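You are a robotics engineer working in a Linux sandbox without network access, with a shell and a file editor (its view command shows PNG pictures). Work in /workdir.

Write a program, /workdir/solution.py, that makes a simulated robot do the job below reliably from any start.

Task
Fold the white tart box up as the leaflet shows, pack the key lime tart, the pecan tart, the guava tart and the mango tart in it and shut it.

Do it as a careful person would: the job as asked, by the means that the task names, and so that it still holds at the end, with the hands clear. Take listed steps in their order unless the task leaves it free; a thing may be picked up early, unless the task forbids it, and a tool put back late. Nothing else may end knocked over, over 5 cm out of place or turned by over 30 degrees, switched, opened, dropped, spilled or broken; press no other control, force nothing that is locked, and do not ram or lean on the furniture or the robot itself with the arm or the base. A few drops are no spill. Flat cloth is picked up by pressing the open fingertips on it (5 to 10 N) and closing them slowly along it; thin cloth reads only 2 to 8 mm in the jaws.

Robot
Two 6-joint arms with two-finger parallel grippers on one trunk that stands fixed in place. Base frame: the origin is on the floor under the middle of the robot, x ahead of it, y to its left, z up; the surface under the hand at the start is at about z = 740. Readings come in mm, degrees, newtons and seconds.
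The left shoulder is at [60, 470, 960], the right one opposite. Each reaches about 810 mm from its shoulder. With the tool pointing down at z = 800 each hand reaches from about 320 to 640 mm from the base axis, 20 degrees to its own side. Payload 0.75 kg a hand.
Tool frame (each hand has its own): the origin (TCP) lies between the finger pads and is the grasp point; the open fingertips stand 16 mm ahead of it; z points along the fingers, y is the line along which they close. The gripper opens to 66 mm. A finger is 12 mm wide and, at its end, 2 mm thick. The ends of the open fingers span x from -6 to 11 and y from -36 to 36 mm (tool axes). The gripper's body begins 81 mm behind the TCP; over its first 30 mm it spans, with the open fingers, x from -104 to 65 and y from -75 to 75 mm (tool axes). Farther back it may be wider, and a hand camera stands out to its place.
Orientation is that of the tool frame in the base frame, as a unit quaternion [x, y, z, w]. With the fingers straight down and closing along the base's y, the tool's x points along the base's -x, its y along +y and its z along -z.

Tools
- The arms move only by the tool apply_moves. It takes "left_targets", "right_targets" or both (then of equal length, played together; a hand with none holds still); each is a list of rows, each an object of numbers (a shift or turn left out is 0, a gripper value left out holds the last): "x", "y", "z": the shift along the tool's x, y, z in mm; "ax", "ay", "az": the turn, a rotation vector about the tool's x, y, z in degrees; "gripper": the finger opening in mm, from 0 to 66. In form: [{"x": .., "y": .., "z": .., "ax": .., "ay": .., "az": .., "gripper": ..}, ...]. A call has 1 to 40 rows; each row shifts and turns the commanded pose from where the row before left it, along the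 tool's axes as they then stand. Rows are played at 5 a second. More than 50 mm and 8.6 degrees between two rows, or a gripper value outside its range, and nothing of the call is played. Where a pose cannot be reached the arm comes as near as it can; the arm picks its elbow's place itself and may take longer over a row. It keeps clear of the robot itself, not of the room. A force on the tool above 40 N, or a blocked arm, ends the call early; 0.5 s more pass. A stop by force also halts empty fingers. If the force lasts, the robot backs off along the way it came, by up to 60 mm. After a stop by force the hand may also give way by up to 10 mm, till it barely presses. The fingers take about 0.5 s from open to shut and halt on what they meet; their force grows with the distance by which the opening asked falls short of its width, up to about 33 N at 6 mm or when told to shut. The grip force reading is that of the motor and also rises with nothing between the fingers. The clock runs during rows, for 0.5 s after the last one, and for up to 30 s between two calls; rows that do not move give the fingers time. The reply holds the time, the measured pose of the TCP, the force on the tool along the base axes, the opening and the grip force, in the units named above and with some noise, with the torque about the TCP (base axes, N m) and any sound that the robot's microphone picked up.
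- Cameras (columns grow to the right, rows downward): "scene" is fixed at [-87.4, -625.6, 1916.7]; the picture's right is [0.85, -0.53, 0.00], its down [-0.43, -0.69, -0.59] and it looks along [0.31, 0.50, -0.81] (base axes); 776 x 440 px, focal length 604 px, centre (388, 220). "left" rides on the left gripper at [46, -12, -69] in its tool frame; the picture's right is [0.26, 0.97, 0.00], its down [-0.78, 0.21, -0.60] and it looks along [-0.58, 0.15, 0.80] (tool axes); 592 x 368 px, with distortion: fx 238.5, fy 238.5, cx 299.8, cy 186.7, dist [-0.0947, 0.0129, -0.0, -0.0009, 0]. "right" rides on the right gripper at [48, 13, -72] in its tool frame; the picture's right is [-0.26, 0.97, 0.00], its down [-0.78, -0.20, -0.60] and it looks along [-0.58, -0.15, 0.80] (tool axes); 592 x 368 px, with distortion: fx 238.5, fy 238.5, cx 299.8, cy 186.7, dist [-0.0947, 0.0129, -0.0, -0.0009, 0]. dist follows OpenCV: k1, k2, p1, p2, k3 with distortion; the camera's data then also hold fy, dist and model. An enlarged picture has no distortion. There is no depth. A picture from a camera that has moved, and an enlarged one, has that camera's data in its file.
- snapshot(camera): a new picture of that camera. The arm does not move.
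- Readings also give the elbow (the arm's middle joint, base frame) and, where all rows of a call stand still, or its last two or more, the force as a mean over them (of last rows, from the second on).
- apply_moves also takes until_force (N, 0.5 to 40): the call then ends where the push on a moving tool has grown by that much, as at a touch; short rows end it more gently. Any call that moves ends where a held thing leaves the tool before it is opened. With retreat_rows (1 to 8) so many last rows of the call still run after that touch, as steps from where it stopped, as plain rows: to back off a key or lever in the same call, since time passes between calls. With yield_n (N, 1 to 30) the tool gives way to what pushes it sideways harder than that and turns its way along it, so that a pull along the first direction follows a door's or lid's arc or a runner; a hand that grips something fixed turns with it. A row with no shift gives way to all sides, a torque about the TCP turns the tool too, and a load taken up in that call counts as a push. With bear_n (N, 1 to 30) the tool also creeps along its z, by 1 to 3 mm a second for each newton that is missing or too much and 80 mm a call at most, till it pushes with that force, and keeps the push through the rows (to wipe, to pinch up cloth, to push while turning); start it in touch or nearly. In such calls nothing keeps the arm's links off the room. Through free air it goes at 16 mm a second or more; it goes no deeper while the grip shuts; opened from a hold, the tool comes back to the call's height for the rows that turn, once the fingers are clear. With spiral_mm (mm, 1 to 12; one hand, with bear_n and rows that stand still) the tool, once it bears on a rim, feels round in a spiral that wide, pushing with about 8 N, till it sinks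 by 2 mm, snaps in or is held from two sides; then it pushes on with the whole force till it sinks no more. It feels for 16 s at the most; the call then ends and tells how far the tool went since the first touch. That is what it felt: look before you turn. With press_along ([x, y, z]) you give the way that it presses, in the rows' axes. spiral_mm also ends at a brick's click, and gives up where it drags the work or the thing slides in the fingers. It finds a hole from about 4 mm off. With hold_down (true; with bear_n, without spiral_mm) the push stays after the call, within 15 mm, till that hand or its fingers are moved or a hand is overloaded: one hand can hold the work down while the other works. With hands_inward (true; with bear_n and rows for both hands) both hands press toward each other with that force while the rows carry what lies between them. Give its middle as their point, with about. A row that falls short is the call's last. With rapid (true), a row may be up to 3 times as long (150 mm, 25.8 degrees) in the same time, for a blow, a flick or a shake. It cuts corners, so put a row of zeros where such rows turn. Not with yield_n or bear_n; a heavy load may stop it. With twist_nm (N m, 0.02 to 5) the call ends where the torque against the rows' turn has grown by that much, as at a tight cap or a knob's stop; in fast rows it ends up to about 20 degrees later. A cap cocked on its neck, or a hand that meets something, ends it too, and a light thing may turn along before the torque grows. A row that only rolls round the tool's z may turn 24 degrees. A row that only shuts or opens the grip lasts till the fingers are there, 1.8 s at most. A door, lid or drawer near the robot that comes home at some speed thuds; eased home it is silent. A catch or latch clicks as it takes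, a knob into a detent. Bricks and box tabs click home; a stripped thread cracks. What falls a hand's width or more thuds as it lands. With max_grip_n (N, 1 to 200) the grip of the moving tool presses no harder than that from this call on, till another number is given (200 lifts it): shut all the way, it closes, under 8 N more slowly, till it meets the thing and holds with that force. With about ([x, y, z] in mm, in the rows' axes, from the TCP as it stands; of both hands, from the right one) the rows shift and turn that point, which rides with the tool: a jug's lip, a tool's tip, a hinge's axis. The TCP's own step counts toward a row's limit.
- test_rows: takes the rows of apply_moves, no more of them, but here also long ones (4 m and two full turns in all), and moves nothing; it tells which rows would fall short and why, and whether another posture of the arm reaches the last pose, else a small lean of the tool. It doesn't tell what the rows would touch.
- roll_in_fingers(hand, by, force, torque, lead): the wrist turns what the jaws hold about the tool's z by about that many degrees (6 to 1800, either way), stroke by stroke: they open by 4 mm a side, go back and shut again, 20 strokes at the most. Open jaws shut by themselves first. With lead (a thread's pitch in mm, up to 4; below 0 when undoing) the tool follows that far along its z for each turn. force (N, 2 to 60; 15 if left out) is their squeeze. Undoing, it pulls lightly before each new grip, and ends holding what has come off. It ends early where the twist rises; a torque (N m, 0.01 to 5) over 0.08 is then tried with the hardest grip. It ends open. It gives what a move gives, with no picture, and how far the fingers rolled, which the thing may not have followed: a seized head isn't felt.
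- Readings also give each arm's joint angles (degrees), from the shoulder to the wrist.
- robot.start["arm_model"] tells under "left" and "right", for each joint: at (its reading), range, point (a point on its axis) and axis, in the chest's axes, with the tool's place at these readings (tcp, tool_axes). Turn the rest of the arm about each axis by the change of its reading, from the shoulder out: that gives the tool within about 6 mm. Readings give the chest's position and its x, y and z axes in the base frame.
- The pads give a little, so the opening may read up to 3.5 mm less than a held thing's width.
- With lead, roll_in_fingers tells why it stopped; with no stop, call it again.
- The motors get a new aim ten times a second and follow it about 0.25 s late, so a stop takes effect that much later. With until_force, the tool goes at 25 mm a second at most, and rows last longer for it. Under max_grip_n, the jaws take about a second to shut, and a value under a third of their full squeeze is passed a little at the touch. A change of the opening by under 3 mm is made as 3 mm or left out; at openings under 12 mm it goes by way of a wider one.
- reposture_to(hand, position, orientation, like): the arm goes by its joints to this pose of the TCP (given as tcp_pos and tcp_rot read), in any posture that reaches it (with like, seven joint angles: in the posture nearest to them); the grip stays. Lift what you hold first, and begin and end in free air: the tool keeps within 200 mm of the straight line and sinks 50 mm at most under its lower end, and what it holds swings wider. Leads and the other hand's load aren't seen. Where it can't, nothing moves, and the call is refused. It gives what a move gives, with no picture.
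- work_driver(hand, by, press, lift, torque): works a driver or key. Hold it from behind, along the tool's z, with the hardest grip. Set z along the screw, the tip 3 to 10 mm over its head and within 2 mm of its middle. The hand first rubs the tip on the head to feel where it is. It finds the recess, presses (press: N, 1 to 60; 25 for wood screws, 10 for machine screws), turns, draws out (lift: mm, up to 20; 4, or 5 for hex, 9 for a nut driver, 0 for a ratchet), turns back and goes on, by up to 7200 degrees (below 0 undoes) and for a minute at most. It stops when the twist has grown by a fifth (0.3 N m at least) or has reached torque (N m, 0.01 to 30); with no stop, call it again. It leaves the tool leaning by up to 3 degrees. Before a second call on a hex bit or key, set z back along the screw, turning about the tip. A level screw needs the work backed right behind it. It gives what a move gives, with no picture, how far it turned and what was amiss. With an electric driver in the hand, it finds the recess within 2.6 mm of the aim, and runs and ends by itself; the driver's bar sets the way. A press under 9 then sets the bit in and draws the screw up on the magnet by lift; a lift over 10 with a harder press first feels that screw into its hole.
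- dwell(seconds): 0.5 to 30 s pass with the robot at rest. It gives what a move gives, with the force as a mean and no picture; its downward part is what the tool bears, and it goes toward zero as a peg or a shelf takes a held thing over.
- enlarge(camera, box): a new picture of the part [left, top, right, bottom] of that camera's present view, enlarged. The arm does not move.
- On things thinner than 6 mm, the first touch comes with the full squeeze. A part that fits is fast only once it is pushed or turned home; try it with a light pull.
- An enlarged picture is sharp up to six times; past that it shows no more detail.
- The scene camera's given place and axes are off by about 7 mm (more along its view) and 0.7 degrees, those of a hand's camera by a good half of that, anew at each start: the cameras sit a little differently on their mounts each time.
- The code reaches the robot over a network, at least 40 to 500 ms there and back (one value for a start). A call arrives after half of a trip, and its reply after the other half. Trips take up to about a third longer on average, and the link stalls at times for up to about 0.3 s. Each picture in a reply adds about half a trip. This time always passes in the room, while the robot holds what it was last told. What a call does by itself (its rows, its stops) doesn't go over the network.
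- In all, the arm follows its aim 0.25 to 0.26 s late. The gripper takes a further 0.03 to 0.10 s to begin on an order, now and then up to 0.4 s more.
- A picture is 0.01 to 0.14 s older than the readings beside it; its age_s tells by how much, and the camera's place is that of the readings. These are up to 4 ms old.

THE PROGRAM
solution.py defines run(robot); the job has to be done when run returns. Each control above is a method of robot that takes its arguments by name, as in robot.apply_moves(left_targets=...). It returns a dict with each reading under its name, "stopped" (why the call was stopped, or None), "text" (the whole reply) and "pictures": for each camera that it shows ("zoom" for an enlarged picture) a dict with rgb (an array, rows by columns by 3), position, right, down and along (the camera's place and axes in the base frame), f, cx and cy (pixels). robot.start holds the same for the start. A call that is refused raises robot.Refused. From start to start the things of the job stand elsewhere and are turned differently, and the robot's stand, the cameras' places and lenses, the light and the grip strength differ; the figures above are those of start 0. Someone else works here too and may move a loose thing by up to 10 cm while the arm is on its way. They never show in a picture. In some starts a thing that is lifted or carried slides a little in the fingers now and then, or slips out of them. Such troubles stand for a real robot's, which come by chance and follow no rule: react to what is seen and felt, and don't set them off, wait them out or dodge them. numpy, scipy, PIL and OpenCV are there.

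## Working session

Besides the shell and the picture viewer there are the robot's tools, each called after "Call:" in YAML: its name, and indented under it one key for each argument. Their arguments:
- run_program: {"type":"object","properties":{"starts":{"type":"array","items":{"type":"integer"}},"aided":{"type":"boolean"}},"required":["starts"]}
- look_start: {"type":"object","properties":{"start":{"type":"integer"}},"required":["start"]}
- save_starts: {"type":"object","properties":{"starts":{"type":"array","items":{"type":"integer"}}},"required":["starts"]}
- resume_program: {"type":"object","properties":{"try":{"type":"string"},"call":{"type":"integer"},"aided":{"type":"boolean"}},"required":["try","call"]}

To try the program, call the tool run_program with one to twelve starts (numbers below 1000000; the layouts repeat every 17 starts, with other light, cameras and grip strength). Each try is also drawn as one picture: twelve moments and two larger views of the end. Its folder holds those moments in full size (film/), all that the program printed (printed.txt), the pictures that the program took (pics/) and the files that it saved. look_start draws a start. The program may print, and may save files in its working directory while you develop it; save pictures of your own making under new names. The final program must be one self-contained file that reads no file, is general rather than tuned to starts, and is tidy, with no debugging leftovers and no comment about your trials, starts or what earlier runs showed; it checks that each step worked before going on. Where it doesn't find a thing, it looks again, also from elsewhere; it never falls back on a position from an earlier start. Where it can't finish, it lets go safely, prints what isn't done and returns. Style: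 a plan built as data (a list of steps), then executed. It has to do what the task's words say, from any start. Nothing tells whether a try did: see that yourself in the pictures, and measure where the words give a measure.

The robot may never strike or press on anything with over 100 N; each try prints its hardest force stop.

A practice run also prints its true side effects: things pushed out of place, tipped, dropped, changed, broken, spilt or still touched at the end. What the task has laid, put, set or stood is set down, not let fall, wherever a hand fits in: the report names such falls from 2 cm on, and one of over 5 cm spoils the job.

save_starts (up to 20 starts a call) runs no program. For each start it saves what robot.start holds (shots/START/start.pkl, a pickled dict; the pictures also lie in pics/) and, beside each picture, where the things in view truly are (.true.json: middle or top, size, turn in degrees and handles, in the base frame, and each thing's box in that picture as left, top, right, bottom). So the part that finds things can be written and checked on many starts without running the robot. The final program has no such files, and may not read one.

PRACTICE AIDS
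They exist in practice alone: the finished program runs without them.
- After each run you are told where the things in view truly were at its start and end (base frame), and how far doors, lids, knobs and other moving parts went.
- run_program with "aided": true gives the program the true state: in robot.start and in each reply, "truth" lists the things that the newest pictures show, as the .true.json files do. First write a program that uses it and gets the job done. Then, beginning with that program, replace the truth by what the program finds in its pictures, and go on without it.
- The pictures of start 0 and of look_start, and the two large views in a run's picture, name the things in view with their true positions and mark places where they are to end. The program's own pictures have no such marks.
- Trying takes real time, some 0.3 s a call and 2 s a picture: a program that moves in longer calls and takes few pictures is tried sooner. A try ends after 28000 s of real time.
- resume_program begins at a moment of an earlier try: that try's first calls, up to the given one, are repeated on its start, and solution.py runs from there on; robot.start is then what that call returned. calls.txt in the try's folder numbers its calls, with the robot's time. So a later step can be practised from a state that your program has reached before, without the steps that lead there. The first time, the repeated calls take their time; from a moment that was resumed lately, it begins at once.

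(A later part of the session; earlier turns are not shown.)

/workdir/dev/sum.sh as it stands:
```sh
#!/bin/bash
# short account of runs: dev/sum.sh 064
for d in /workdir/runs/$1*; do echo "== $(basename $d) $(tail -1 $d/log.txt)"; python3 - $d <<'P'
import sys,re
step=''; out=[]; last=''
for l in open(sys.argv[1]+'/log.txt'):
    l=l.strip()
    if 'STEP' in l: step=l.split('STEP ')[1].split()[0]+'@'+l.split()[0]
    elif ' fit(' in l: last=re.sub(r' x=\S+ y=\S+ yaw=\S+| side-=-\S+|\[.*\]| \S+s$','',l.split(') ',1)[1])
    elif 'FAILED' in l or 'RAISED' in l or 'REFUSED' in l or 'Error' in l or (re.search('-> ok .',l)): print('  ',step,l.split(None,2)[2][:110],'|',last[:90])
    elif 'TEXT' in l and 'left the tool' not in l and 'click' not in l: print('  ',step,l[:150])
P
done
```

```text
truly, at the start (base frame, mm): white tart box middle [417.0, 76.0, 741.0], turned 1.0 degrees; key lime tart middle [526.0, -199.0, 754.0], turned 166.0 degrees; white tart box inside top [417.0, 78.0, 743.0], turned 1.0 degrees; pecan tart middle [446.0, -179.0, 754.0], turned -169.0 degrees; guava tart middle [506.0, -278.0, 754.0], turned -144.0 degrees; mango tart middle [427.0, -259.0, 754.0], turned -119.0 degrees; white tart box left side middle [299.0, 74.0, 741.0], turned to 0.0 degrees (shut 90.0, open 0.0); small baking tin middle [476.0, -229.0, 744.0], turned 166.0 degrees; white tart box left back ear middle [297.0, 181.0, 741.0], turned to 0.0 degrees (shut 90.0, open 0.0); white tart box left front ear middle [301.0, -34.0, 741.0], turned to -0.0 degrees (shut 90.0, open 0.0); white tart box back wall middle [415.0, 184.0, 741.0], turned to -0.0 degrees (shut 90.0, open 0.0); white tart box front wall middle [419.0, -32.0, 741.0], turned to -0.0 degrees (shut 90.0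, open 0.0); white tart box wall top middle [420.0, -62.0, 741.0], turned to -0.0 degrees (shut 90.0, open 0.0); white tart box inner wall middle [421.0, -91.0, 741.0], turned to -0.0 degrees (shut 90.0, open 0.0); white tart box right side middle [535.0, 79.0, 741.0], turned to 0.0 degrees (shut 90.0, open 0.0); white tart box left lid wing middle [305.0, 288.0, 741.0], turned to 0.0 degrees (shut 90.0, open 0.0)
truly, at the end (base frame, mm): white tart box inside top [350.0, 17.0, 743.0], turned -9.0 degrees; small baking tin middle [476.0, -229.0, 744.0], turned 166.0 degrees; white tart box back wall middle [363.0, 96.0, 768.0], turned to 87.6 degrees (shut 90.0, open 0.0); white tart box wall top middle [337.0, -63.0, 794.0], turned to 94.2 degrees (shut 90.0, open 0.0); white tart box front wall middle [336.0, -66.0, 768.0], turned to 89.5 degrees (shut 90.0, open 0.0); white tart box lid flap middle [338.0, -54.0, 773.0], turned to 87.5 degrees (shut 90.0, open 0.0); white tart box inner wall middle [338.0, -59.0, 768.0], turned to 85.1 degrees (shut 90.0, open 0.0); white tart box lid middle [351.0, 22.0, 795.0], turned to 92.2 degrees (shut 90.0, open 0.0)
truly, parts that move: white tart box left side turns from 90 (shut) to 0 (open) degrees: 0 at the start, 0 to 159.5 on the way, 90 at the end; white tart box left back ear turns from 90 (shut) to 0 (open) degrees: 0 at the start, -73.7 to 153 on the way, 89.5 at the end; white tart box left front ear turns from 90 (shut) to 0 (open) degrees: -0 at the start, -73.7 to 153 on the way, 89.6 at the end; white tart box back wall turns from 90 (shut) to 0 (open) degrees: -0 at the start, -1.1 to 90.5 on the way, 87.6 at the end; white tart box front wall turns from 90 (shut) to 0 (open) degrees: -0 at the start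, -3.6 to 90.5 on the way, 89.5 at the end; white tart box wall top turns from 90 (shut) to 0 (open) degrees: -0 at the start, -0.1 to 98.3 on the way, 94.2 at the end; white tart box inner wall turns from 90 (shut) to 0 (open) degrees: -0 at the start, -0 to 109.7 on the way, 85.1 at the end; white tart box right side turns from 90 (shut) to 0 (open) degrees: 0 at the start, 0 to 159.7 on the way, 90 at the end
ended at step 31, call 534, 1429s, real 2229s, cpu 136s

start 110: the program ran to its end; ended at 1216 s after 477 calls; force stops 1, the hardest at 40 N; side effects: none; picture: runs/075_start110/film.png
truly, at the start (base frame, mm): white tart box middle [410.0, 143.0, 741.0], turned -167.0 degrees; key lime tart middle [540.0, -378.0, 754.0], turned 82.0 degrees; white tart box inside top [410.0, 142.0, 743.0], turned -167.0 degrees; pecan tart middle [552.0, -297.0, 754.0], turned 107.0 degrees; guava tart middle [459.0, -366.0, 754.0], turned 132.0 degrees; mango tart middle [471.0, -285.0, 754.0], turned 157.0 degrees; white tart box right side middle [295.0, 116.0, 741.0], turned to 0.0 degrees (shut 90.0, open 0.0); white tart box right back ear middle [319.0, 12.0, 741.0], turned to 0.0 degrees (shut 90.0, open 0.0); white tart box back wall middle [434.0, 38.0, 741.0], turned to -0.0 degrees (shut 90.0, open 0.0); white tart box right front ear middle [270.0, 221.0, 741.0], turned to -0.0 degrees (shut 90.0, open 0.0); white tart box right lid wing middle [354.0, -90.0, 741.0], turned to 0.0 degrees (shut 90.0, open 0.0); white tart box front wall middle [385.0, 249.0, 741.0], turned to -0.0 degrees (shut 90.0, open 0.0); white tart box lid middle [458.0, -62.0, 741.0], turned to 0.0 degrees (shut 90.0, open 0.0); white tart box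 left side middle [525.0, 170.0, 741.0], turned to 0.0 degrees (shut 90.0, open 0.0); white tart box wall top middle [378.0, 278.0, 741.0], turned to -0.0 degrees (shut 90.0, open 0.0); white tart box left back ear middle [549.0, 66.0, 741.0], turned to 0.0 degrees (shut 90.0, open 0.0)
truly, at the end (base frame, mm): white tart box middle [325.0, 1.0, 741.0], turned -33.0 degrees; key lime tart middle [540.0, -378.0, 754.0], turned 82.0 degrees; white tart box inside top [326.0, 2.0, 743.0], turned -33.0 degrees; pecan tart middle [552.0, -297.0, 754.0], turned 107.0 degrees; guava tart middle [459.0, -366.0, 754.0], turned 132.0 degrees; mango tart middle [471.0, -285.0, 754.0], turned 157.0 degrees; white tart box lid flap middle [456.0, 205.0, 892.0], turned to 52.8 degrees (shut 90.0, open 0.0); white tart box right side middle [402.0, -48.0, 768.0], turned to 90.0 degrees (shut 90.0, open 0.0); white tart box wall top middle [283.0, -65.0, 795.0], turned to 90.3 degrees (shut 90.0, open 0.0); white tart box inner wall middle [285.0, -62.0, 768.0], turned to 89.0 degrees (shut 90.0, open 0.0); white tart box front wall middle [281.0, -68.0, 768.0], turned to 89.5 degrees (shut 90.0, open 0.0); white tart box left lid wing middle [348.0, 193.0, 839.0], turned to 97.8 degrees (shut 90.0, open 0.0); white tart box lid middle [424.0, 156.0, 821.0], turned to 2.7 degrees (shut 90.0, open 0.0); white tart box right back ear middle [420.0, 34.0, 768.0], turned to 89.0 degrees (shut 90.0, open 0.0); white tart box right lid wing middle [491.0, 101.0, 839.0], turned to 93.3 degrees (shut 90.0, open 0.0); white tart box back wall middle [381.0, 88.0, 757.0], turned to 36.4 degrees (shut 90.0, open 0.0)
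truly, parts that move: white tart box right side turns from 90 (shut) to 0 (open) degrees: 0 at the start, 0 to 159.8 on the way, 90 at the end; white tart box right back ear turns from 90 (shut) to 0 (open) degrees: 0 at the start, -70.2 to 153 on the way, 89 at the end; white tart box back wall turns from 90 (shut) to 0 (open) degrees: -0 at the start, -1.4 to 60.6 on the way, 36.4 at the end; white tart box right front ear turns from 90 (shut) to 0 (open) degrees: -0 at the start, -74.6 to 149.7 on the way, 89.6 at the end; white tart box right lid wing turns from 90 (shut) to 0 (open) degrees: 0 at the start, 0 to 159.8 on the way, 93.3 at the end; white tart box front wall turns from 90 (shut) to 0 (open) degrees: -0 at the start, -1.5 to 90.5 on the way, 89.5 at the end; white tart box lid turns from 90 (shut) to 0 (open) degrees: 0 at the start, -0.5 to 16 on the way, 2.7 at the end; white tart box left side turns from 90 (shut) to 0 (open) degrees: 0 at the start, 0 to 160 on the way, 90 at the end
fold the flap in: stopped in row 20 (left hand): the force on the tool passed its limit at 40 N (the readings are from after the stop) (hand on the other arm); the commanded pose is now the measured one
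fold the flap in: refused: row 1 steps farther than a row can; nothing moved
fold the flap in: refused: row 1 steps farther than a row can; nothing moved
fold the flap in: refused: row 1 steps farther than a row can; nothing moved
fold the flap in: refused: row 1 steps farther than a row can; nothing moved
GAVE UP at 23 fold the flap in
put the tin back: refused: row 1 steps farther than a row can; nothing moved
put the tin back: refused: row 1 steps farther than a row can; nothing moved
put the tin back: refused: row 1 steps farther than a row can; nothing moved
put the tin back: refused: row 1 steps farther than a row can; nothing moved
put the tin back: refused: row 1 steps farther than a row can; nothing moved
GAVE UP at 29 put the tin back
take the hands away: refused: row 1 steps farther than a row can; nothing moved
take the hands away: refused: row 1 steps farther than a row can; nothing moved
take the hands away: refused: row 1 steps farther than a row can; nothing moved
take the hands away: refused: row 1 steps farther than a row can; nothing moved
take the hands away: refused: row 1 steps farther than a row can; nothing moved
GAVE UP at 30 take the hands away
ended at step 31, call 463, 1211s, real 1985s, cpu 128s

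start 111: the program ran to its end; ended at 1367 s after 531 calls; force stops 0; side effects: none; picture: runs/075_start111/film.png
truly, at the start (base frame, mm): white tart box middle [428.0, 91.0, 741.0], turned 15.0 degrees; key lime tart middle [439.0, -383.0, 754.0], turned 30.0 degrees; white tart box inside top [428.0, 93.0, 743.0], turned 15.0 degrees; pecan tart middle [510.0, -343.0, 754.0], turned 55.0 degrees; guava tart middle [398.0, -312.0, 754.0], turned 80.0 degrees; mango tart middle [469.0, -272.0, 754.0], turned 105.0 degrees; white tart box left side middle [314.0, 61.0, 741.0], turned to 0.0 degrees (shut 90.0, open 0.0); small baking tin middle [454.0, -327.0, 744.0], turned 30.0 degrees; white tart box left front ear middle [342.0, -43.0, 741.0], turned to -0.0 degrees (shut 90.0, open 0.0); white tart box front wall middle [456.0, -13.0, 741.0], turned to -0.0 degrees (shut 90.0, open 0.0); white tart box wall top middle [464.0, -42.0, 741.0], turned to -0.0 degrees (shut 90.0, open 0.0); white tart box left back ear middle [286.0, 165.0, 741.0], turned to 0.0 degrees (shut 90.0, open 0.0); white tart box back wall middle [400.0, 196.0, 741.0], turned to -0.0 degrees (shut 90.0, open 0.0); white tart box inner wall middle [471.0, -71.0, 741.0], turned to -0.0 degrees (shut 90.0, open 0.0); white tart box right side middle [542.0, 122.0, 741.0], turned to 0.0 degrees (shut 90.0, open 0.0); white tart box right front ear middle [570.0, 18.0, 741.0], turned to -0.0 degrees (shut 90.0, open 0.0)
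truly, at the end (base frame, mm): white tart box inside top [348.0, 18.0, 743.0], turned -8.0 degrees; small baking tin middle [454.0, -327.0, 744.0], turned 30.0 degrees; white tart box back wall middle [359.0, 99.0, 768.0], turned to 87.7 degrees (shut 90.0, open 0.0); white tart box wall top middle [337.0, -61.0, 794.0], turned to 94.7 degrees (shut 90.0, open 0.0); white tart box front wall middle [337.0, -64.0, 768.0], turned to 89.5 degrees (shut 90.0, open 0.0); white tart box inner wall middle [338.0, -57.0, 768.0], turned to 84.6 degrees (shut 90.0, open 0.0); white tart box lid flap middle [338.0, -53.0, 770.0], turned to 86.4 degrees (shut 90.0, open 0.0); white tart box lid middle [349.0, 24.0, 793.0], turned to 93.3 degrees (shut 90.0, open 0.0)
truly, parts that move: white tart box left side turns from 90 (shut) to 0 (open) degrees: 0 at the start, 0 to 158.3 on the way, 90 at the end; white tart box left front ear turns from 90 (shut) to 0 (open) degrees: -0 at the start, -69.9 to 153.6 on the way, 89.6 at the end; white tart box front wall turns from 90 (shut) to 0 (open) degrees: -0 at the start, -2.3 to 90.5 on the way, 89.5 at the end; white tart box wall top turns from 90 (shut) to 0 (open) degrees: -0 at the start, -0.1 to 97.9 on the way, 94.7 at the end; white tart box left back ear turns from 90 (shut) to 0 (open) degrees: 0 at the start, -69.8 to 152.9 on the way, 89.5 at the end; white tart box back wall turns from 90 (shut) to 0 (open) degrees: -0 at the start, -1.1 to 90.5 on the way, 87.7 at the end; white tart box inner wall turns from 90 (shut) to 0 (open) degrees: -0 at the start, -0 to 109.7 on the way, 84.6 at the end; white tart box right side turns from 90 (shut) to 0 (open) degrees: 0 at the start, 0 to 159.5 on the way, 89.9 at the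 end
fold the flap in: the box seems to have moved
ended at step 31, call 531, 1367s, real 2195s, cpu 133s

start 112: the program ran to its end; ended at 1498 s after 545 calls; force stops 0; side effects: none; picture: runs/075_start112/film.png
truly, at the start (base frame, mm): white tart box middle [302.0, 131.0, 741.0], turned -21.0 degrees; key lime tart middle [499.0, -329.0, 754.0], turned 97.0 degrees; white tart box inside top [303.0, 132.0, 743.0], turned -21.0 degrees; pecan tart middle [488.0, -247.0, 754.0], turned 122.0 degrees; guava tart middle [417.0, -339.0, 754.0], turned 147.0 degrees; mango tart middle [407.0, -258.0, 754.0], turned 172.0 degrees; white tart box right front ear middle [374.0, -12.0, 741.0], turned to -0.0 degrees (shut 90.0, open 0.0); white tart box right side middle [412.0, 88.0, 741.0], turned to 0.0 degrees (shut 90.0, open 0.0); white tart box front wall middle [263.0, 29.0, 741.0], turned to -0.0 degrees (shut 90.0, open 0.0); white tart box wall top middle [253.0, 2.0, 741.0], turned to -0.0 degrees (shut 90.0, open 0.0); white tart box inner wall middle [242.0, -26.0, 741.0], turned to -0.0 degrees (shut 90.0, open 0.0); white tart box right back ear middle [451.0, 189.0, 741.0], turned to 0.0 degrees (shut 90.0, open 0.0); white tart box back wall middle [341.0, 232.0, 741.0], turned to -0.0 degrees (shut 90.0, open 0.0); white tart box left side middle [192.0, 173.0, 741.0], turned to 0.0 degrees (shut 90.0, open 0.0); small baking tin middle [453.0, -293.0, 744.0], turned 97.0 degrees; white tart box left back ear middle [230.0, 273.0, 741.0], turned to 0.0 degrees (shut 90.0, open 0.0)
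truly, at the end (base frame, mm): white tart box middle [358.0, 22.0, 741.0], turned -10.0 degrees; white tart box inside top [358.0, 24.0, 743.0], turned -10.0 degrees; small baking tin middle [453.0, -293.0, 744.0], turned 97.0 degrees; white tart box back wall middle [371.0, 104.0, 768.0], turned to 87.7 degrees (shut 90.0, open 0.0); white tart box wall top middle [344.0, -55.0, 794.0], turned to 93.9 degrees (shut 90.0, open 0.0); white tart box front wall middle [344.0, -59.0, 768.0], turned to 89.5 degrees (shut 90.0, open 0.0); white tart box inner wall middle [345.0, -51.0, 768.0], turned to 85.3 degrees (shut 90.0, open 0.0); white tart box lid flap middle [346.0, -47.0, 769.0], turned to 86.4 degrees (shut 90.0, open 0.0); white tart box lid middle [359.0, 29.0, 793.0], turned to 93.4 degrees (shut 90.0, open 0.0)
truly, parts that move: white tart box right front ear turns from 90 (shut) to 0 (open) degrees: -0 at the start, -74 to 148.3 on the way, 89.6 at the end; white tart box right side turns from 90 (shut) to 0 (open) degrees: 0 at the start, 0 to 159.6 on the way, 90 at the end; white tart box front wall turns from 90 (shut) to 0 (open) degrees: -0 at the start, -2.6 to 90.5 on the way, 89.5 at the end; white tart box wall top turns from 90 (shut) to 0 (open) degrees: -0 at the start, -0.1 to 98.2 on the way, 93.9 at the end; white tart box inner wall turns from 90 (shut) to 0 (open) degrees: -0 at the start, -0 to 109.9 on the way, 85.3 at the end; white tart box right back ear turns from 90 (shut) to 0 (open) degrees: 0 at the start, -69.6 to 152.2 on the way, 89.5 at the end; white tart box back wall turns from 90 (shut) to 0 (open) degrees: -0 at the start, -1.4 to 90.5 on the way, 87.7 at the end; white tart box left side turns from 90 (shut) to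 0 (open) degrees: 0 at the start, 0 to 158.5 on the way, 89.9 at the end
fold the flap in: the box seems to have moved
ended at step 31, call 545, 1498s, real 2334s, cpu 140s

start 113: the program ran to its end; ended at 1263 s after 509 calls; force stops 1, the hardest at 40 N; side effects: none; picture: runs/075_start113/film.png
truly, at the start (base frame, mm): white tart box middle [301.0, 155.0, 741.0], turned -10.0 degrees; key lime tart middle [408.0, -141.0, 754.0], turned -62.0 degrees; white tart box inside top [302.0, 157.0, 743.0], turned -10.0 degrees; pecan tart middle [447.0, -213.0, 754.0], turned -37.0 degrees; guava tart middle [481.0, -102.0, 754.0], turned -12.0 degrees; mango tart middle [519.0, -175.0, 754.0], turned 13.0 degrees; small baking tin middle [464.0, -158.0, 744.0], turned -62.0 degrees; white tart box front wall middle [282.0, 49.0, 741.0], turned to -0.0 degrees (shut 90.0, open 0.0); white tart box right side middle [418.0, 134.0, 741.0], turned to 0.0 degrees (shut 90.0, open 0.0); white tart box right front ear middle [398.0, 28.0, 741.0], turned to -0.0 degrees (shut 90.0, open 0.0); white tart box wall top middle [276.0, 19.0, 741.0], turned to -0.0 degrees (shut 90.0, open 0.0); white tart box inner wall middle [271.0, -10.0, 741.0], turned to -0.0 degrees (shut 90.0, open 0.0); white tart box back wall middle [321.0, 262.0, 741.0], turned to -0.0 degrees (shut 90.0, open 0.0); white tart box left side middle [185.0, 176.0, 741.0], turned to 0.0 degrees (shut 90.0, open 0.0); white tart box right back ear middle [437.0, 240.0, 741.0], turned to 0.0 degrees (shut 90.0, open 0.0); tart box leaflet middle [606.0, 199.0, 873.0], turned -102.0 degrees
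truly, at the end (base frame, mm): white tart box middle [342.0, 39.0, 741.0], turned -20.0 degrees; key lime tart middle [419.0, -154.0, 754.0], turned -86.0 degrees; white tart box inside top [342.0, 40.0, 743.0], turned -20.0 degrees; pecan tart middle [426.0, -235.0, 754.0], turned -63.0 degrees; guava tart middle [495.0, -147.0, 754.0], turned -35.0 degrees; mango tart middle [503.0, -233.0, 754.0], turned -12.0 degrees; white tart box inner wall middle [316.0, -31.0, 768.0], turned to 89.3 degrees (shut 90.0, open 0.0); white tart box wall top middle [314.0, -35.0, 795.0], turned to 89.9 degrees (shut 90.0, open 0.0); white tart box front wall middle [313.0, -38.0, 768.0], turned to 89.5 degrees (shut 90.0, open 0.0); white tart box left front ear middle [256.0, -13.0, 768.0], turned to 89.6 degrees (shut 90.0, open 0.0); white tart box left side middle [256.0, 71.0, 768.0], turned to 90.2 degrees (shut 90.0, open 0.0); white tart box right side middle [427.0, 7.0, 768.0], turned to 90.0 degrees (shut 90.0, open 0.0); white tart box lid flap middle [427.0, 266.0, 891.0], turned to 53.4 degrees (shut 90.0, open 0.0); white tart box left back ear middle [311.0, 134.0, 768.0], turned to 89.5 degrees (shut 90.0, open 0.0); white tart box right back ear middle [427.0, 91.0, 768.0], turned to 89.2 degrees (shut 90.0, open 0.0); white tart box lid middle [406.0, 211.0, 822.0], turned to 1.0 degrees (shut 90.0, open 0.0)
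truly, parts that move: white tart box front wall turns from 90 (shut) to 0 (open) degrees: -0 at the start, -4 to 90.5 on the way, 89.5 at the end; white tart box right side turns from 90 (shut) to 0 (open) degrees: 0 at the start, 0 to 159.6 on the way, 90 at the end; white tart box right front ear turns from 90 (shut) to 0 (open) degrees: -0 at the start, -73.8 to 148.3 on the way, 89.6 at the end; white tart box wall top turns from 90 (shut) to 0 (open) degrees: -0 at the start, -0.1 to 98.4 on the way, 89.9 at the end; white tart box inner wall turns from 90 (shut) to 0 (open) degrees: -0 at the start, -0 to 110.7 on the way, 89.3 at the end; white tart box back wall turns from 90 (shut) to 0 (open) degrees: -0 at the start, -1.4 to 59.5 on the way, 37.6 at the end; white tart box left side turns from 90 (shut) to 0 (open) degrees: 0 at the start, 0 to 160.1 on the way, 90.2 at the end; white tart box right back ear turns from 90 (shut) to 0 (open) degrees: 0 at the start, -70.4 to 153.1 on the way, 89.2 at the end
fold the flap in: stopped in row 20 (left hand): the force on the tool passed its limit at 40 N (the readings are from after the stop) (hand on the other arm); the commanded pose is now the measured one
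fold the flap in: refused: row 1 steps farther than a row can; nothing moved
fold the flap in: refused: row 1 steps farther than a row can; nothing moved
fold the flap in: refused: row 1 steps farther than a row can; nothing moved
fold the flap in: refused: row 1 steps farther than a row can; nothing moved
GAVE UP at 23 fold the flap in
put the tin back: refused: row 1 steps farther than a row can; nothing moved
put the tin back: refused: row 1 steps farther than a row can; nothing moved
put the tin back: refused: row 1 steps farther than a row can; nothing moved
put the tin back: refused: row 1 steps farther than a row can; nothing moved
put the tin back: refused: row 1 steps farther than a row can; nothing moved
GAVE UP at 29 put the tin back
take the hands away: refused: row 1 steps farther than a row can; nothing moved
take the hands away: refused: row 1 steps farther than a row can; nothing moved
take the hands away: refused: row 1 steps farther than a row can; nothing moved
take the hands away: refused: row 1 steps farther than a row can; nothing moved
take the hands away: refused: row 1 steps farther than a row can; nothing moved
GAVE UP at 30 take the hands away
ended at step 31, call 495, 1258s, real 2081s, cpu 143s

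start 114: the program ran to its end; ended at 1783 s after 645 calls; force stops 1, the hardest at 40 N; side effects: none; picture: runs/075_start114/film.png
truly, at the start (base frame, mm): white tart box middle [319.0, 135.0, 741.0], turned 11.0 degrees; key lime tart middle [531.0, -278.0, 754.0], turned 31.0 degrees; white tart box inside top [319.0, 137.0, 743.0], turned 11.0 degrees; pecan tart middle [602.0, -236.0, 754.0], turned 56.0 degrees; guava tart middle [490.0, -207.0, 754.0], turned 81.0 degrees; mango tart middle [560.0, -165.0, 754.0], turned 106.0 degrees; white tart box front wall middle [339.0, 29.0, 741.0], turned to -0.0 degrees (shut 90.0, open 0.0); white tart box right side middle [435.0, 157.0, 741.0], turned to 0.0 degrees (shut 90.0, open 0.0); white tart box wall top middle [344.0, -1.0, 741.0], turned to -0.0 degrees (shut 90.0, open 0.0); white tart box back wall middle [299.0, 241.0, 741.0], turned to -0.0 degrees (shut 90.0, open 0.0); white tart box left side middle [203.0, 113.0, 741.0], turned to 0.0 degrees (shut 90.0, open 0.0); white tart box right front ear middle [455.0, 51.0, 741.0], turned to -0.0 degrees (shut 90.0, open 0.0); white tart box inner wall middle [350.0, -30.0, 741.0], turned to -0.0 degrees (shut 90.0, open 0.0); white tart box left front ear middle [223.0, 8.0, 741.0], turned to -0.0 degrees (shut 90.0, open 0.0); white tart box right back ear middle [415.0, 262.0, 741.0], turned to 0.0 degrees (shut 90.0, open 0.0); white tart box left back ear middle [183.0, 219.0, 741.0], turned to 0.0 degrees (shut 90.0, open 0.0)
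truly, at the end (base frame, mm): white tart box inside top [350.0, 14.0, 743.0], turned -10.0 degrees; white tart box back wall middle [363.0, 93.0, 768.0], turned to 87.7 degrees (shut 90.0, open 0.0); white tart box wall top middle [336.0, -65.0, 794.0], turned to 94.1 degrees (shut 90.0, open 0.0); small baking tin middle [546.0, -222.0, 744.0], turned 31.0 degrees; white tart box front wall middle [335.0, -69.0, 768.0], turned to 89.5 degrees (shut 90.0, open 0.0); white tart box inner wall middle [337.0, -62.0, 768.0], turned to 85.1 degrees (shut 90.0, open 0.0); white tart box lid flap middle [337.0, -57.0, 771.0], turned to 86.9 degrees (shut 90.0, open 0.0); white tart box lid middle [350.0, 19.0, 794.0], turned to 92.9 degrees (shut 90.0, open 0.0)
truly, parts that move: white tart box front wall turns from 90 (shut) to 0 (open) degrees: -0 at the start, -4.5 to 90.5 on the way, 89.5 at the end; white tart box right side turns from 90 (shut) to 0 (open) degrees: 0 at the start, 0 to 159.3 on the way, 90.3 at the end; white tart box wall top turns from 90 (shut) to 0 (open) degrees: -0 at the start, -0.1 to 98.1 on the way, 94.1 at the end; white tart box back wall turns from 90 (shut) to 0 (open) degrees: -0 at the start, -1.4 to 90.5 on the way, 87.7 at the end; white tart box left side turns from 90 (shut) to 0 (open) degrees: 0 at the start, 0 to 159.1 on the way, 90.2 at the end; white tart box right front ear turns from 90 (shut) to 0 (open) degrees: -0 at the start, -72.9 to 150.5 on the way, 89.6 at the end; white tart box inner wall turns from 90 (shut) to 0 (open) degrees: -0 at the start, -0 to 110.9 on the way, 85.1 at the end; white tart box left front ear turns from 90 (shut) to 0 (open) degrees: -0 at the start, -72.3 to 153.2 on the way, 89.6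 at the end
roll the inner wall over: stopped in row 9 (right hand): the force on the tool passed its limit at 40 N (the readings are from after the stop); the commanded pose is now the measured one
fold the flap in: the box seems to have moved
ended at step 31, call 645, 1783s, real 2548s, cpu 162s

start 116: the program ran to its end; ended at 1701 s after 613 calls; force stops 0; side effects: none; picture: runs/075_start116/film.png
truly, at the start (base frame, mm): white tart box middle [502.0, 264.0, 741.0], turned 3.0 degrees; key lime tart middle [340.0, 20.0, 754.0], turned -111.0 degrees; white tart box inside top [502.0, 266.0, 743.0], turned 3.0 degrees; pecan tart middle [310.0, -57.0, 754.0], turned -86.0 degrees; guava tart middle [416.0, -10.0, 754.0], turned -61.0 degrees; mango tart middle [387.0, -86.0, 754.0], turned -36.0 degrees; white tart box left side middle [384.0, 257.0, 741.0], turned to 0.0 degrees (shut 90.0, open 0.0); white tart box left front ear middle [391.0, 150.0, 741.0], turned to -0.0 degrees (shut 90.0, open 0.0); white tart box left back ear middle [379.0, 365.0, 741.0], turned to 0.0 degrees (shut 90.0, open 0.0); white tart box front wall middle [509.0, 156.0, 741.0], turned to -0.0 degrees (shut 90.0, open 0.0); white tart box wall top middle [510.0, 126.0, 741.0], turned to -0.0 degrees (shut 90.0, open 0.0); small baking tin middle [363.0, -33.0, 744.0], turned -111.0 degrees; white tart box inner wall middle [512.0, 97.0, 741.0], turned to -0.0 degrees (shut 90.0, open 0.0); white tart box back wall middle [496.0, 372.0, 741.0], turned to -0.0 degrees (shut 90.0, open 0.0); white tart box left lid wing middle [383.0, 472.0, 741.0], turned to 0.0 degrees (shut 90.0, open 0.0); white tart box right side middle [620.0,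 271.0, 741.0], turned to 0.0 degrees (shut 90.0, open 0.0)
truly, at the end (base frame, mm): white tart box inside top [385.0, 175.0, 743.0], turned -11.0 degrees; white tart box back wall middle [401.0, 254.0, 768.0], turned to 87.6 degrees (shut 90.0, open 0.0); white tart box lid middle [386.0, 180.0, 795.0], turned to 92.1 degrees (shut 90.0, open 0.0); white tart box left lid wing middle [302.0, 193.0, 775.0], turned to 95.1 degrees (shut 90.0, open 0.0); white tart box left side middle [295.0, 191.0, 768.0], turned to 90.0 degrees (shut 90.0, open 0.0); white tart box wall top middle [369.0, 96.0, 794.0], turned to 93.5 degrees (shut 90.0, open 0.0); white tart box right side middle [474.0, 155.0, 768.0], turned to 90.0 degrees (shut 90.0, open 0.0); white tart box lid flap middle [371.0, 104.0, 773.0], turned to 87.6 degrees (shut 90.0, open 0.0); white tart box inner wall middle [370.0, 100.0, 768.0], turned to 85.8 degrees (shut 90.0, open 0.0); white tart box front wall middle [369.0, 93.0, 768.0], turned to 89.5 degrees (shut 90.0, open 0.0)
truly, parts that move: white tart box left side turns from 90 (shut) to 0 (open) degrees: 0 at the start, 0 to 159.4 on the way, 90 at the end; white tart box left front ear turns from 90 (shut) to 0 (open) degrees: -0 at the start, -73.3 to 153.2 on the way, 89.6 at the end; white tart box left back ear turns from 90 (shut) to 0 (open) degrees: 0 at the start, -73.3 to 153.2 on the way, 89.5 at the end; white tart box front wall turns from 90 (shut) to 0 (open) degrees: -0 at the start, -1.9 to 90.5 on the way, 89.5 at the end; white tart box wall top turns from 90 (shut) to 0 (open) degrees: -0 at the start, -0.1 to 98.2 on the way, 93.5 at the end; white tart box inner wall turns from 90 (shut) to 0 (open) degrees: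 -0 at the start, -0 to 110.7 on the way, 85.8 at the end; white tart box back wall turns from 90 (shut) to 0 (open) degrees: -0 at the start, -1.1 to 90.5 on the way, 87.6 at the end; white tart box left lid wing turns from 90 (shut) to 0 (open) degrees: 0 at the start, 0 to 160.7 on the way, 95.1 at the end
ended at step 31, call 613, 1700s, real 2462s, cpu 152s

start 118: the program ran to its end; ended at 1481 s after 576 calls; force stops 0; side effects: none; picture: runs/075_start118/film.png
truly, at the start (base frame, mm): white tart box middle [416.0, 366.0, 741.0], turned 17.0 degrees; key lime tart middle [372.0, -65.0, 754.0], turned -61.0 degrees; white tart box inside top [416.0, 367.0, 743.0], turned 17.0 degrees; pecan tart middle [411.0, -137.0, 754.0], turned -36.0 degrees; guava tart middle [444.0, -26.0, 754.0], turned -11.0 degrees; mango tart middle [483.0, -98.0, 754.0], turned 14.0 degrees; white tart box left front ear middle [335.0, 228.0, 741.0], turned to -0.0 degrees (shut 90.0, open 0.0); white tart box front wall middle [448.0, 262.0, 741.0], turned to -0.0 degrees (shut 90.0, open 0.0); white tart box wall top middle [457.0, 233.0, 741.0], turned to -0.0 degrees (shut 90.0, open 0.0); white tart box left side middle [303.0, 331.0, 741.0], turned to 0.0 degrees (shut 90.0, open 0.0); white tart box inner wall middle [465.0, 205.0, 741.0], turned to -0.0 degrees (shut 90.0, open 0.0); small baking tin middle [427.0, -82.0, 744.0], turned -61.0 degrees; white tart box right front ear middle [561.0, 297.0, 741.0], turned to -0.0 degrees (shut 90.0, open 0.0); white tart box left back ear middle [272.0, 434.0, 741.0], turned to 0.0 degrees (shut 90.0, open 0.0); white tart box back wall middle [385.0, 469.0, 741.0], turned to -0.0 degrees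 (shut 90.0, open 0.0); white tart box right side middle [529.0, 400.0, 741.0], turned to 0.0 degrees (shut 90.0, open 0.0)
truly, at the end (base frame, mm): white tart box inside top [364.0, 138.0, 743.0], turned -10.0 degrees; white tart box back wall middle [378.0, 218.0, 768.0], turned to 87.6 degrees (shut 90.0, open 0.0); white tart box lid middle [365.0, 143.0, 794.0], turned to 92.4 degrees (shut 90.0, open 0.0); white tart box left lid wing middle [280.0, 155.0, 774.0], turned to 93.9 degrees (shut 90.0, open 0.0); white tart box left side middle [274.0, 152.0, 768.0], turned to 90.0 degrees (shut 90.0, open 0.0); white tart box right side middle [454.0, 121.0, 768.0], turned to 90.0 degrees (shut 90.0, open 0.0); white tart box wall top middle [350.0, 59.0, 794.0], turned to 94.3 degrees (shut 90.0, open 0.0); white tart box lid flap middle [352.0, 67.0, 772.0], turned to 87.3 degrees (shut 90.0, open 0.0); white tart box inner wall middle [351.0, 63.0, 768.0], turned to 84.9 degrees (shut 90.0, open 0.0); white tart box front wall middle [350.0, 56.0, 768.0], turned to 89.5 degrees (shut 90.0, open 0.0); small baking tin middle [431.0, -82.0, 744.0], turned -62.0 degrees
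truly, parts that move: white tart box left front ear turns from 90 (shut) to 0 (open) degrees: -0 at the start, -76.4 to 152.4 on the way, 89.6 at the end; white tart box front wall turns from 90 (shut) to 0 (open) degrees: -0 at the start, -1.7 to 90.5 on the way, 89.5 at the end; white tart box wall top turns from 90 (shut) to 0 (open) degrees: -0 at the start, -0.2 to 98 on the way, 94.3 at the end; white tart box left side turns from 90 (shut) to 0 (open) degrees: 0 at the start, 0 to 160.4 on the way, 90 at the end; white tart box inner wall turns from 90 (shut) to 0 (open) degrees: -0 at the start, -0 to 110.6 on the way, 84.9 at the end; white tart box right front ear turns from 90 (shut) to 0 (open) degrees: -0 at the start, -73.8 to 148.9 on the way, 89.6 at the end; white tart box left back ear turns from 90 (shut) to 0 (open) degrees: 0 at the start, -76.3 to 153.2 on the way, 89.5 at the end; white tart box back wall turns from 90 (shut) to 0 (open) degrees: -0 at the start, -1 to 90.5 on the way, 87.6 at the end
ended at step 31, call 576, 1481s, real 2306s, cpu 141s
```

```bash
cd /workdir && dev/sum.sh 075 | grep -v REFUSED | cut -c1-220 | head -90; ls runs/075_start103 runs/075_start106 2>&1 | head -30; tail -5 runs/075_start103/log.txt; cat runs/075_start103/printed.txt; tail -3 runs/075_start103/calls.txt | cut -c1-300
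```

```text
== 075_start103 #96 t=237    go L [-102.5   48.    28.6] e=[ 2.6  2.4 -1.9] w=66.0 | side-=26 x=402 y=95 yaw=-6
== 075_start104 #526 t=1154 END 31
   25@#423 -> FAILED stopped in row 4 (right hand): the held thing left the tool; the commanded pose is now the measured  | 0.78/318 flap=52.5  err lid=-3.2
== 075_start106 #167 t=472    go L [  9.6 100.4 172.7] e=[ 0.8 -0.3  1.3] w=65.9 | x=403 y=102 yaw=-5
== 075_start107 #585 t=1463 END 31
   22@#414 -> FAILED the box seems to have moved | 0.80/351  err lid=-4.0 flap=+6.3 ear--=-4.7 wing-=-2.8
== 075_start108 #534 t=1429 END 31
== 075_start110 #463 t=1211 END 31
   23@#414 -> FAILED | 0.71/306 flap=119.7  err lid=-4.8 flap=+66.8
   23@#432 #451 t=1192 TEXT ['stopped in row 20 (left hand): the force on the tool passed its limit at 40 N (the readings are from after the stop) (hand on the o
   23@#432 #456 t=1199 TEXT ['right hand out of reach, approached as far as the arm can: row 3 (row 3: the arm would meet the other arm; short by 6.0 mm and 0.0 
   23@#432 #457 t=1201 TEXT ['right hand out of reach, approached as far as the arm can: row 1 (row 1: the arm would meet the other arm; short by 8.0 mm and 0.0 
   23@#432 #458 t=1202 TEXT ['right hand out of reach, approached as far as the arm can: row 1 (row 1: the arm would meet the other arm; short by 8.0 mm and 0.0 
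   23@#432 #459 t=1203 TEXT ['right hand out of reach, approached as far as the arm can: row 1 (row 1: the arm would meet the other arm; short by 8.0 mm and 0.0 
   23@#432 #460 t=1204 TEXT ['right hand out of reach, approached as far as the arm can: row 1 (row 1: the arm would meet the other arm; short by 8.0 mm and 0.0 
   23@#432 #461 t=1205 TEXT ['right hand out of reach, approached as far as the arm can: row 1 (row 1: the arm would meet the other arm; short by 8.0 mm and 0.0 
   23@#432 #462 t=1206 TEXT ['right hand out of reach, approached as far as the arm can: row 1 (row 1: the arm would meet the other arm; short by 8.0 mm and 0.0 
   23@#432 RAISED refused: row 1 steps farther than a row can; nothing moved | 0.75/355  err back=+3.5 lid=-6.4 flap=+69.3 ear++=+2.6 ear-+=+3.7
   23@#463 RAISED refused: row 1 steps farther than a row can; nothing moved | 0.75/355  err back=+3.5 lid=-6.4 flap=+69.3 ear++=+2.6 ear-+=+3.7
   23@#463 RAISED refused: row 1 steps farther than a row can; nothing moved | 0.75/355  err back=+3.5 lid=-6.4 flap=+69.3 ear++=+2.6 ear-+=+3.7
   23@#463 RAISED refused: row 1 steps farther than a row can; nothing moved | 0.75/355  err back=+3.5 lid=-6.4 flap=+69.3 ear++=+2.6 ear-+=+3.7
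   29@#463 RAISED refused: row 1 steps farther than a row can; nothing moved | 0.75/355  err back=+3.5 lid=-6.4 flap=+69.3 ear++=+2.6 ear-+=+3.7
   29@#463 RAISED refused: row 1 steps farther than a row can; nothing moved | 0.75/355  err back=+3.5 lid=-6.4 flap=+69.3 ear++=+2.6 ear-+=+3.7
   29@#463 RAISED refused: row 1 steps farther than a row can; nothing moved | 0.75/355  err back=+3.5 lid=-6.4 flap=+69.3 ear++=+2.6 ear-+=+3.7
   29@#463 RAISED refused: row 1 steps farther than a row can; nothing moved | 0.75/355  err back=+3.5 lid=-6.4 flap=+69.3 ear++=+2.6 ear-+=+3.7
   29@#463 RAISED refused: row 1 steps farther than a row can; nothing moved | 0.75/355  err back=+3.5 lid=-6.4 flap=+69.3 ear++=+2.6 ear-+=+3.7
   30@#463 RAISED refused: row 1 steps farther than a row can; nothing moved | 0.75/355  err back=+3.5 lid=-6.4 flap=+69.3 ear++=+2.6 ear-+=+3.7
   30@#463 RAISED refused: row 1 steps farther than a row can; nothing moved | 0.75/355  err back=+3.5 lid=-6.4 flap=+69.3 ear++=+2.6 ear-+=+3.7
   30@#463 RAISED refused: row 1 steps farther than a row can; nothing moved | 0.75/355  err back=+3.5 lid=-6.4 flap=+69.3 ear++=+2.6 ear-+=+3.7
   30@#463 RAISED refused: row 1 steps farther than a row can; nothing moved | 0.75/355  err back=+3.5 lid=-6.4 flap=+69.3 ear++=+2.6 ear-+=+3.7
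   30@#463 RAISED refused: row 1 steps farther than a row can; nothing moved | 0.75/355  err back=+3.5 lid=-6.4 flap=+69.3 ear++=+2.6 ear-+=+3.7
== 075_start111 #531 t=1367 END 31
   23@#393 -> FAILED the box seems to have moved | 0.74/308  err flap=+3.8
== 075_start112 #545 t=1498 END 31
   23@#411 -> FAILED the box seems to have moved | 0.73/315  err lid=-2.9 flap=+3.5
== 075_start113 #495 t=1258 END 31
   23@#426 -> FAILED | 0.72/289 flap=119.6  err lid=-4.3 flap=+66.1
   23@#444 #465 t=1224 TEXT ['stopped in row 20 (left hand): the force on the tool passed its limit at 40 N (the readings are from after the stop) (hand on the o
   23@#444 #470 t=1232 TEXT ['right hand out of reach, approached as far as the arm can: row 7 (row 7: the arm would meet the other arm; short by 8.0 mm and 0.0 
   23@#444 #471 t=1233 TEXT ['right hand out of reach, approached as far as the arm can: row 1 (row 1: the arm would meet the other arm; short by 8.0 mm and 0.0 
   23@#444 #472 t=1234 TEXT ['right hand out of reach, approached as far as the arm can: row 1 (row 1: the arm would meet the other arm; short by 8.0 mm and 0.0 
   23@#444 #473 t=1235 TEXT ['right hand out of reach, approached as far as the arm can: row 2 (row 2: the arm would meet the other arm; short by 7.0 mm and 5.0 
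   23@#444 #474 t=1236 TEXT ['right hand out of reach, approached as far as the arm can: row 1 (row 1: the arm would meet the other arm; short by 6.0 mm and 5.0 
   23@#444 #475 t=1237 TEXT ['right hand out of reach, approached as far as the arm can: row 1 (row 1: the arm would meet the other arm; short by 6.0 mm and 5.0 
   23@#444 #476 t=1238 TEXT ['right hand out of reach, approached as far as the arm can: row 1 (row 1: the arm would meet the other arm; short by 6.0 mm and 5.0 
   23@#444 #477 t=1239 TEXT ['right hand out of reach, approached as far as the arm can: row 1 (row 1: the arm would meet the other arm; short by 5.0 mm and 5.0 
   23@#444 #478 t=1240 TEXT ['right hand out of reach, approached as far as the arm can: row 1 (row 1: the arm would meet the other arm; short by 5.0 mm and 5.0 
   23@#444 #479 t=1242 TEXT ['right hand out of reach, approached as far as the arm can: row 1 (row 1: the arm would meet the other arm; short by 5.0 mm and 5.0 
   23@#444 #480 t=1243 TEXT ['right hand out of reach, approached as far as the arm can: row 1 (row 1: the arm would meet the other arm; short by 4.0 mm and 5.0 
   23@#444 #481 t=1244 TEXT ['right hand out of reach, approached as far as the arm can: row 1 (row 1: the arm would meet the other arm; short by 5.0 mm and 5.0 
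   23@#444 #482 t=1245 TEXT ['right hand out of reach, approached as far as the arm can: row 1 (row 1: the arm would meet the other arm; short by 5.0 mm and 5.0 
   23@#444 #483 t=1246 TEXT ['right hand out of reach, approached as far as the arm can: row 1 (row 1: the arm would meet the other arm; short by 5.0 mm and 5.0 
   23@#444 #484 t=1247 TEXT ['right hand out of reach, approached as far as the arm can: row 1 (row 1: the arm would meet the other arm; short by 6.0 mm and 5.0 
   23@#444 #485 t=1248 TEXT ['right hand out of reach, approached as far as the arm can: row 1 (row 1: the arm would meet the other arm; short by 5.0 mm and 5.0 
   23@#444 #486 t=1249 TEXT ['right hand out of reach, approached as far as the arm can: row 1 (row 1: the arm would meet the other arm; short by 6.0 mm and 5.0 
   23@#444 #487 t=1250 TEXT ['right hand out of reach, approached as far as the arm can: row 1 (row 1: the arm would meet the other arm; short by 6.0 mm and 5.0 
   23@#444 #488 t=1251 TEXT ['right hand out of reach, approached as far as the arm can: row 1 (row 1: the arm would meet the other arm; short by 7.0 mm and 5.0 
   23@#444 #489 t=1252 TEXT ['right hand out of reach, approached as far as the arm can: row 1 (row 1: the arm would meet the other arm; short by 7.0 mm and 5.0 
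   23@#444 #490 t=1253 TEXT ['right hand out of reach, approached as far as the arm can: row 1 (row 1: the arm would meet the other arm; short by 7.0 mm and 5.0 
   23@#444 #491 t=1254 TEXT ['right hand out of reach, approached as far as the arm can: row 1 (row 1: the arm would meet the other arm; short by 6.0 mm and 5.0 
   23@#444 #492 t=1255 TEXT ['right hand out of reach, approached as far as the arm can: row 1 (row 1: the arm would meet the other arm; short by 8.0 mm and 5.0 
   23@#444 #493 t=1256 TEXT ['right hand out of reach, approached as far as the arm can: row 1 (row 1: the arm would meet the other arm; short by 8.0 mm and 5.0 
   23@#444 #494 t=1257 TEXT ['right hand out of reach, approached as far as the arm can: row 1 (row 1: the arm would meet the other arm; short by 9.0 mm and 5.0 
   23@#444 #495 t=1258 TEXT ['right hand out of reach, approached as far as the arm can: row 1 (row 1: the arm would meet the other arm; short by 9.0 mm and 5.0 
   23@#444 RAISED refused: row 1 steps farther than a row can; nothing moved | 0.69/248  err lid=-3.9 flap=+65.9 ear++=+3.1 ear-+=+4.3
   23@#495 RAISED refused: row 1 steps farther than a row can; nothing moved | 0.69/248  err lid=-3.9 flap=+65.9 ear++=+3.1 ear-+=+4.3
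   23@#495 RAISED refused: row 1 steps farther than a row can; nothing moved | 0.69/248  err lid=-3.9 flap=+65.9 ear++=+3.1 ear-+=+4.3
   23@#495 RAISED refused: row 1 steps farther than a row can; nothing moved | 0.69/248  err lid=-3.9 flap=+65.9 ear++=+3.1 ear-+=+4.3
   29@#495 RAISED refused: row 1 steps farther than a row can; nothing moved | 0.69/248  err lid=-3.9 flap=+65.9 ear++=+3.1 ear-+=+4.3
   29@#495 RAISED refused: row 1 steps farther than a row can; nothing moved | 0.69/248  err lid=-3.9 flap=+65.9 ear++=+3.1 ear-+=+4.3
   29@#495 RAISED refused: row 1 steps farther than a row can; nothing moved | 0.69/248  err lid=-3.9 flap=+65.9 ear++=+3.1 ear-+=+4.3
   29@#495 RAISED refused: row 1 steps farther than a row can; nothing moved | 0.69/248  err lid=-3.9 flap=+65.9 ear++=+3.1 ear-+=+4.3
   29@#495 RAISED refused: row 1 steps farther than a row can; nothing moved | 0.69/248  err lid=-3.9 flap=+65.9 ear++=+3.1 ear-+=+4.3
   30@#495 RAISED refused: row 1 steps farther than a row can; nothing moved | 0.69/248  err lid=-3.9 flap=+65.9 ear++=+3.1 ear-+=+4.3
   30@#495 RAISED refused: row 1 steps farther than a row can; nothing moved | 0.69/248  err lid=-3.9 flap=+65.9 ear++=+3.1 ear-+=+4.3
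   30@#495 RAISED refused: row 1 steps farther than a row can; nothing moved | 0.69/248  err lid=-3.9 flap=+65.9 ear++=+3.1 ear-+=+4.3
   30@#495 RAISED refused: row 1 steps farther than a row can; nothing moved | 0.69/248  err lid=-3.9 flap=+65.9 ear++=+3.1 ear-+=+4.3
   30@#495 RAISED refused: row 1 steps farther than a row can; nothing moved | 0.69/248  err lid=-3.9 flap=+65.9 ear++=+3.1 ear-+=+4.3
== 075_start114 #645 t=1783 END 31
   6@#31 #35 t=96 TEXT ["left hand out of reach, approached as far as the arm can: row 16 (row 16: the arm would meet the robot's body; short by 10.0 mm and 3.
   6@#31 #36 t=97 TEXT ["left hand out of reach, approached as far as the arm can: row 1 (row 1: the arm would meet the robot's body; short by 13.0 mm and 5.0 
   13@#173 -> FAILED | 0.86/401 ear+-=89.5  err
   13@#218 -> FAILED | 0.87/392 ear+-=140.3  err ear+-=+52.2
   13@#249 -> FAILED | 0.84/394 ear+-=89.2  err
   15@#350 -> ok stopped in row 9 (right hand): the force on the tool passed its limit at 40 N (the readings are from aft | 0.88/284 front=91.9  err rim=-35.5 inner=-54.4
   23@#505 -> FAILED the box seems to have moved | 0.76/302  err lid=-4.9 flap=+6.9
== 075_start116 #613 t=1700 END 31
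== 075_start118 #576 t=1481 END 31
runs/075_start103:
calls.txt
film
film.png
log.txt
pics
printed.txt
solution.py
states.pkl
view0001.pkl
view0002.pkl
view0005.pkl
view0007.pkl
view0009.pkl
view0011.pkl
view0013.pkl
view0016.pkl
view0018.pkl
view0020.pkl
view0022.pkl
view0024.pkl
view0026.pkl
view0028.pkl
view0031.pkl
view0034.pkl
view0036.pkl
view0038.pkl
view0040.pkl
view0042.pkl
view0045.pkl
#92 t=226   refine box left 0.98/105 [405.6  92.4  -4.8] moved [-0.3  0.2 -0. ] err x=+7.0 y=-2.3 yaw=+0.0
#93 t=227    go L [-124.2   37.5   13.8] e=[-0.7  1.2  0.6] w=66.0 | x=399 y=95 yaw=-5
#94 t=230    go L [-111.7   37.1    2.7] e=[ 1.7  0.7 -0.5] w=66.0 | x=399 y=95 yaw=-5
#95 t=234    go L [-107.1   48.    10.4] e=[5.7 2.4 0.1] w=66.0 | side-=6 x=401 y=95 yaw=-6
#96 t=237    go L [-102.5   48.    28.6] e=[ 2.6  2.4 -1.9] w=66.0 | side-=26 x=402 y=95 yaw=-6
95 234.0 s apply_moves
96 237.4 s apply_moves
97 243.2 s apply_moves
```

```bash
cd /workdir && ls -la --time-style=full-iso runs/075_start103/{log.txt,solution.py,printed.txt,film.png,calls.txt} runs/075_start106/{log.txt,solution.py} runs/075_start104/{log.txt,film.png}; ls runs/075_start106 | grep -v view; tail -4 runs/075_start106/log.txt; cat runs/075_start106/printed.txt; dmesg 2>/dev/null | tail -5; free -m; cat /sys/fs/cgroup/memory.events 2>/dev/null; cat /sys/fs/cgroup/memory.peak 2>/dev/null
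```

```text
-rw-r--r-- 1 agent agent    2075 1970-01-01 00:00:00.000000000 +0000 runs/075_start103/calls.txt
-rw-r--r-- 1 agent agent 1666099 1970-01-01 00:00:00.000000000 +0000 runs/075_start103/film.png
-rw-r--r-- 1 agent agent   13430 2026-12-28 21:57:10.697967413 +0000 runs/075_start103/log.txt
-rw-r--r-- 1 agent agent       0 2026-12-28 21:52:15.501837402 +0000 runs/075_start103/printed.txt
-rw-r--r-- 1 agent agent  101091 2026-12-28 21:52:15.204824070 +0000 runs/075_start103/solution.py
-rw-r--r-- 1 agent agent 1583255 1970-01-01 00:00:00.000000000 +0000 runs/075_start104/film.png
-rw-r--r-- 1 agent agent   54203 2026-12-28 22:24:45.275755358 +0000 runs/075_start104/log.txt
-rw-r--r-- 1 agent agent   19533 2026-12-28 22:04:17.065987796 +0000 runs/075_start106/log.txt
-rw-r--r-- 1 agent agent  101091 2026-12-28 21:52:15.358715459 +0000 runs/075_start106/solution.py
log.txt
pics
printed.txt
solution.py
states.pkl
#164 t=464    go L [-47.3 -81.3  84.4] e=[-1.9 -1.3 -2.1] w=20.1 | ear--=88 x=403 y=103 yaw=-5
#165 t=466    go R [  63.6 -172.5   41.3] e=[ 0.6  2.5 -1.7] w=0.0 | ear--=88 x=403 y=102 yaw=-5
#166 t=470    go R [  17.3 -151.1  136.8] e=[ 0.1 -2.7  0.4] w=65.9 | x=403 y=102 yaw=-5
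#167 t=472    go L [  9.6 100.4 172.7] e=[ 0.8 -0.3  1.3] w=65.9 | x=403 y=102 yaw=-5
               total        used        free      shared  buff/cache   available
Mem:            3984         371        2824          13        1022        3612
Swap:              0           0           0
```

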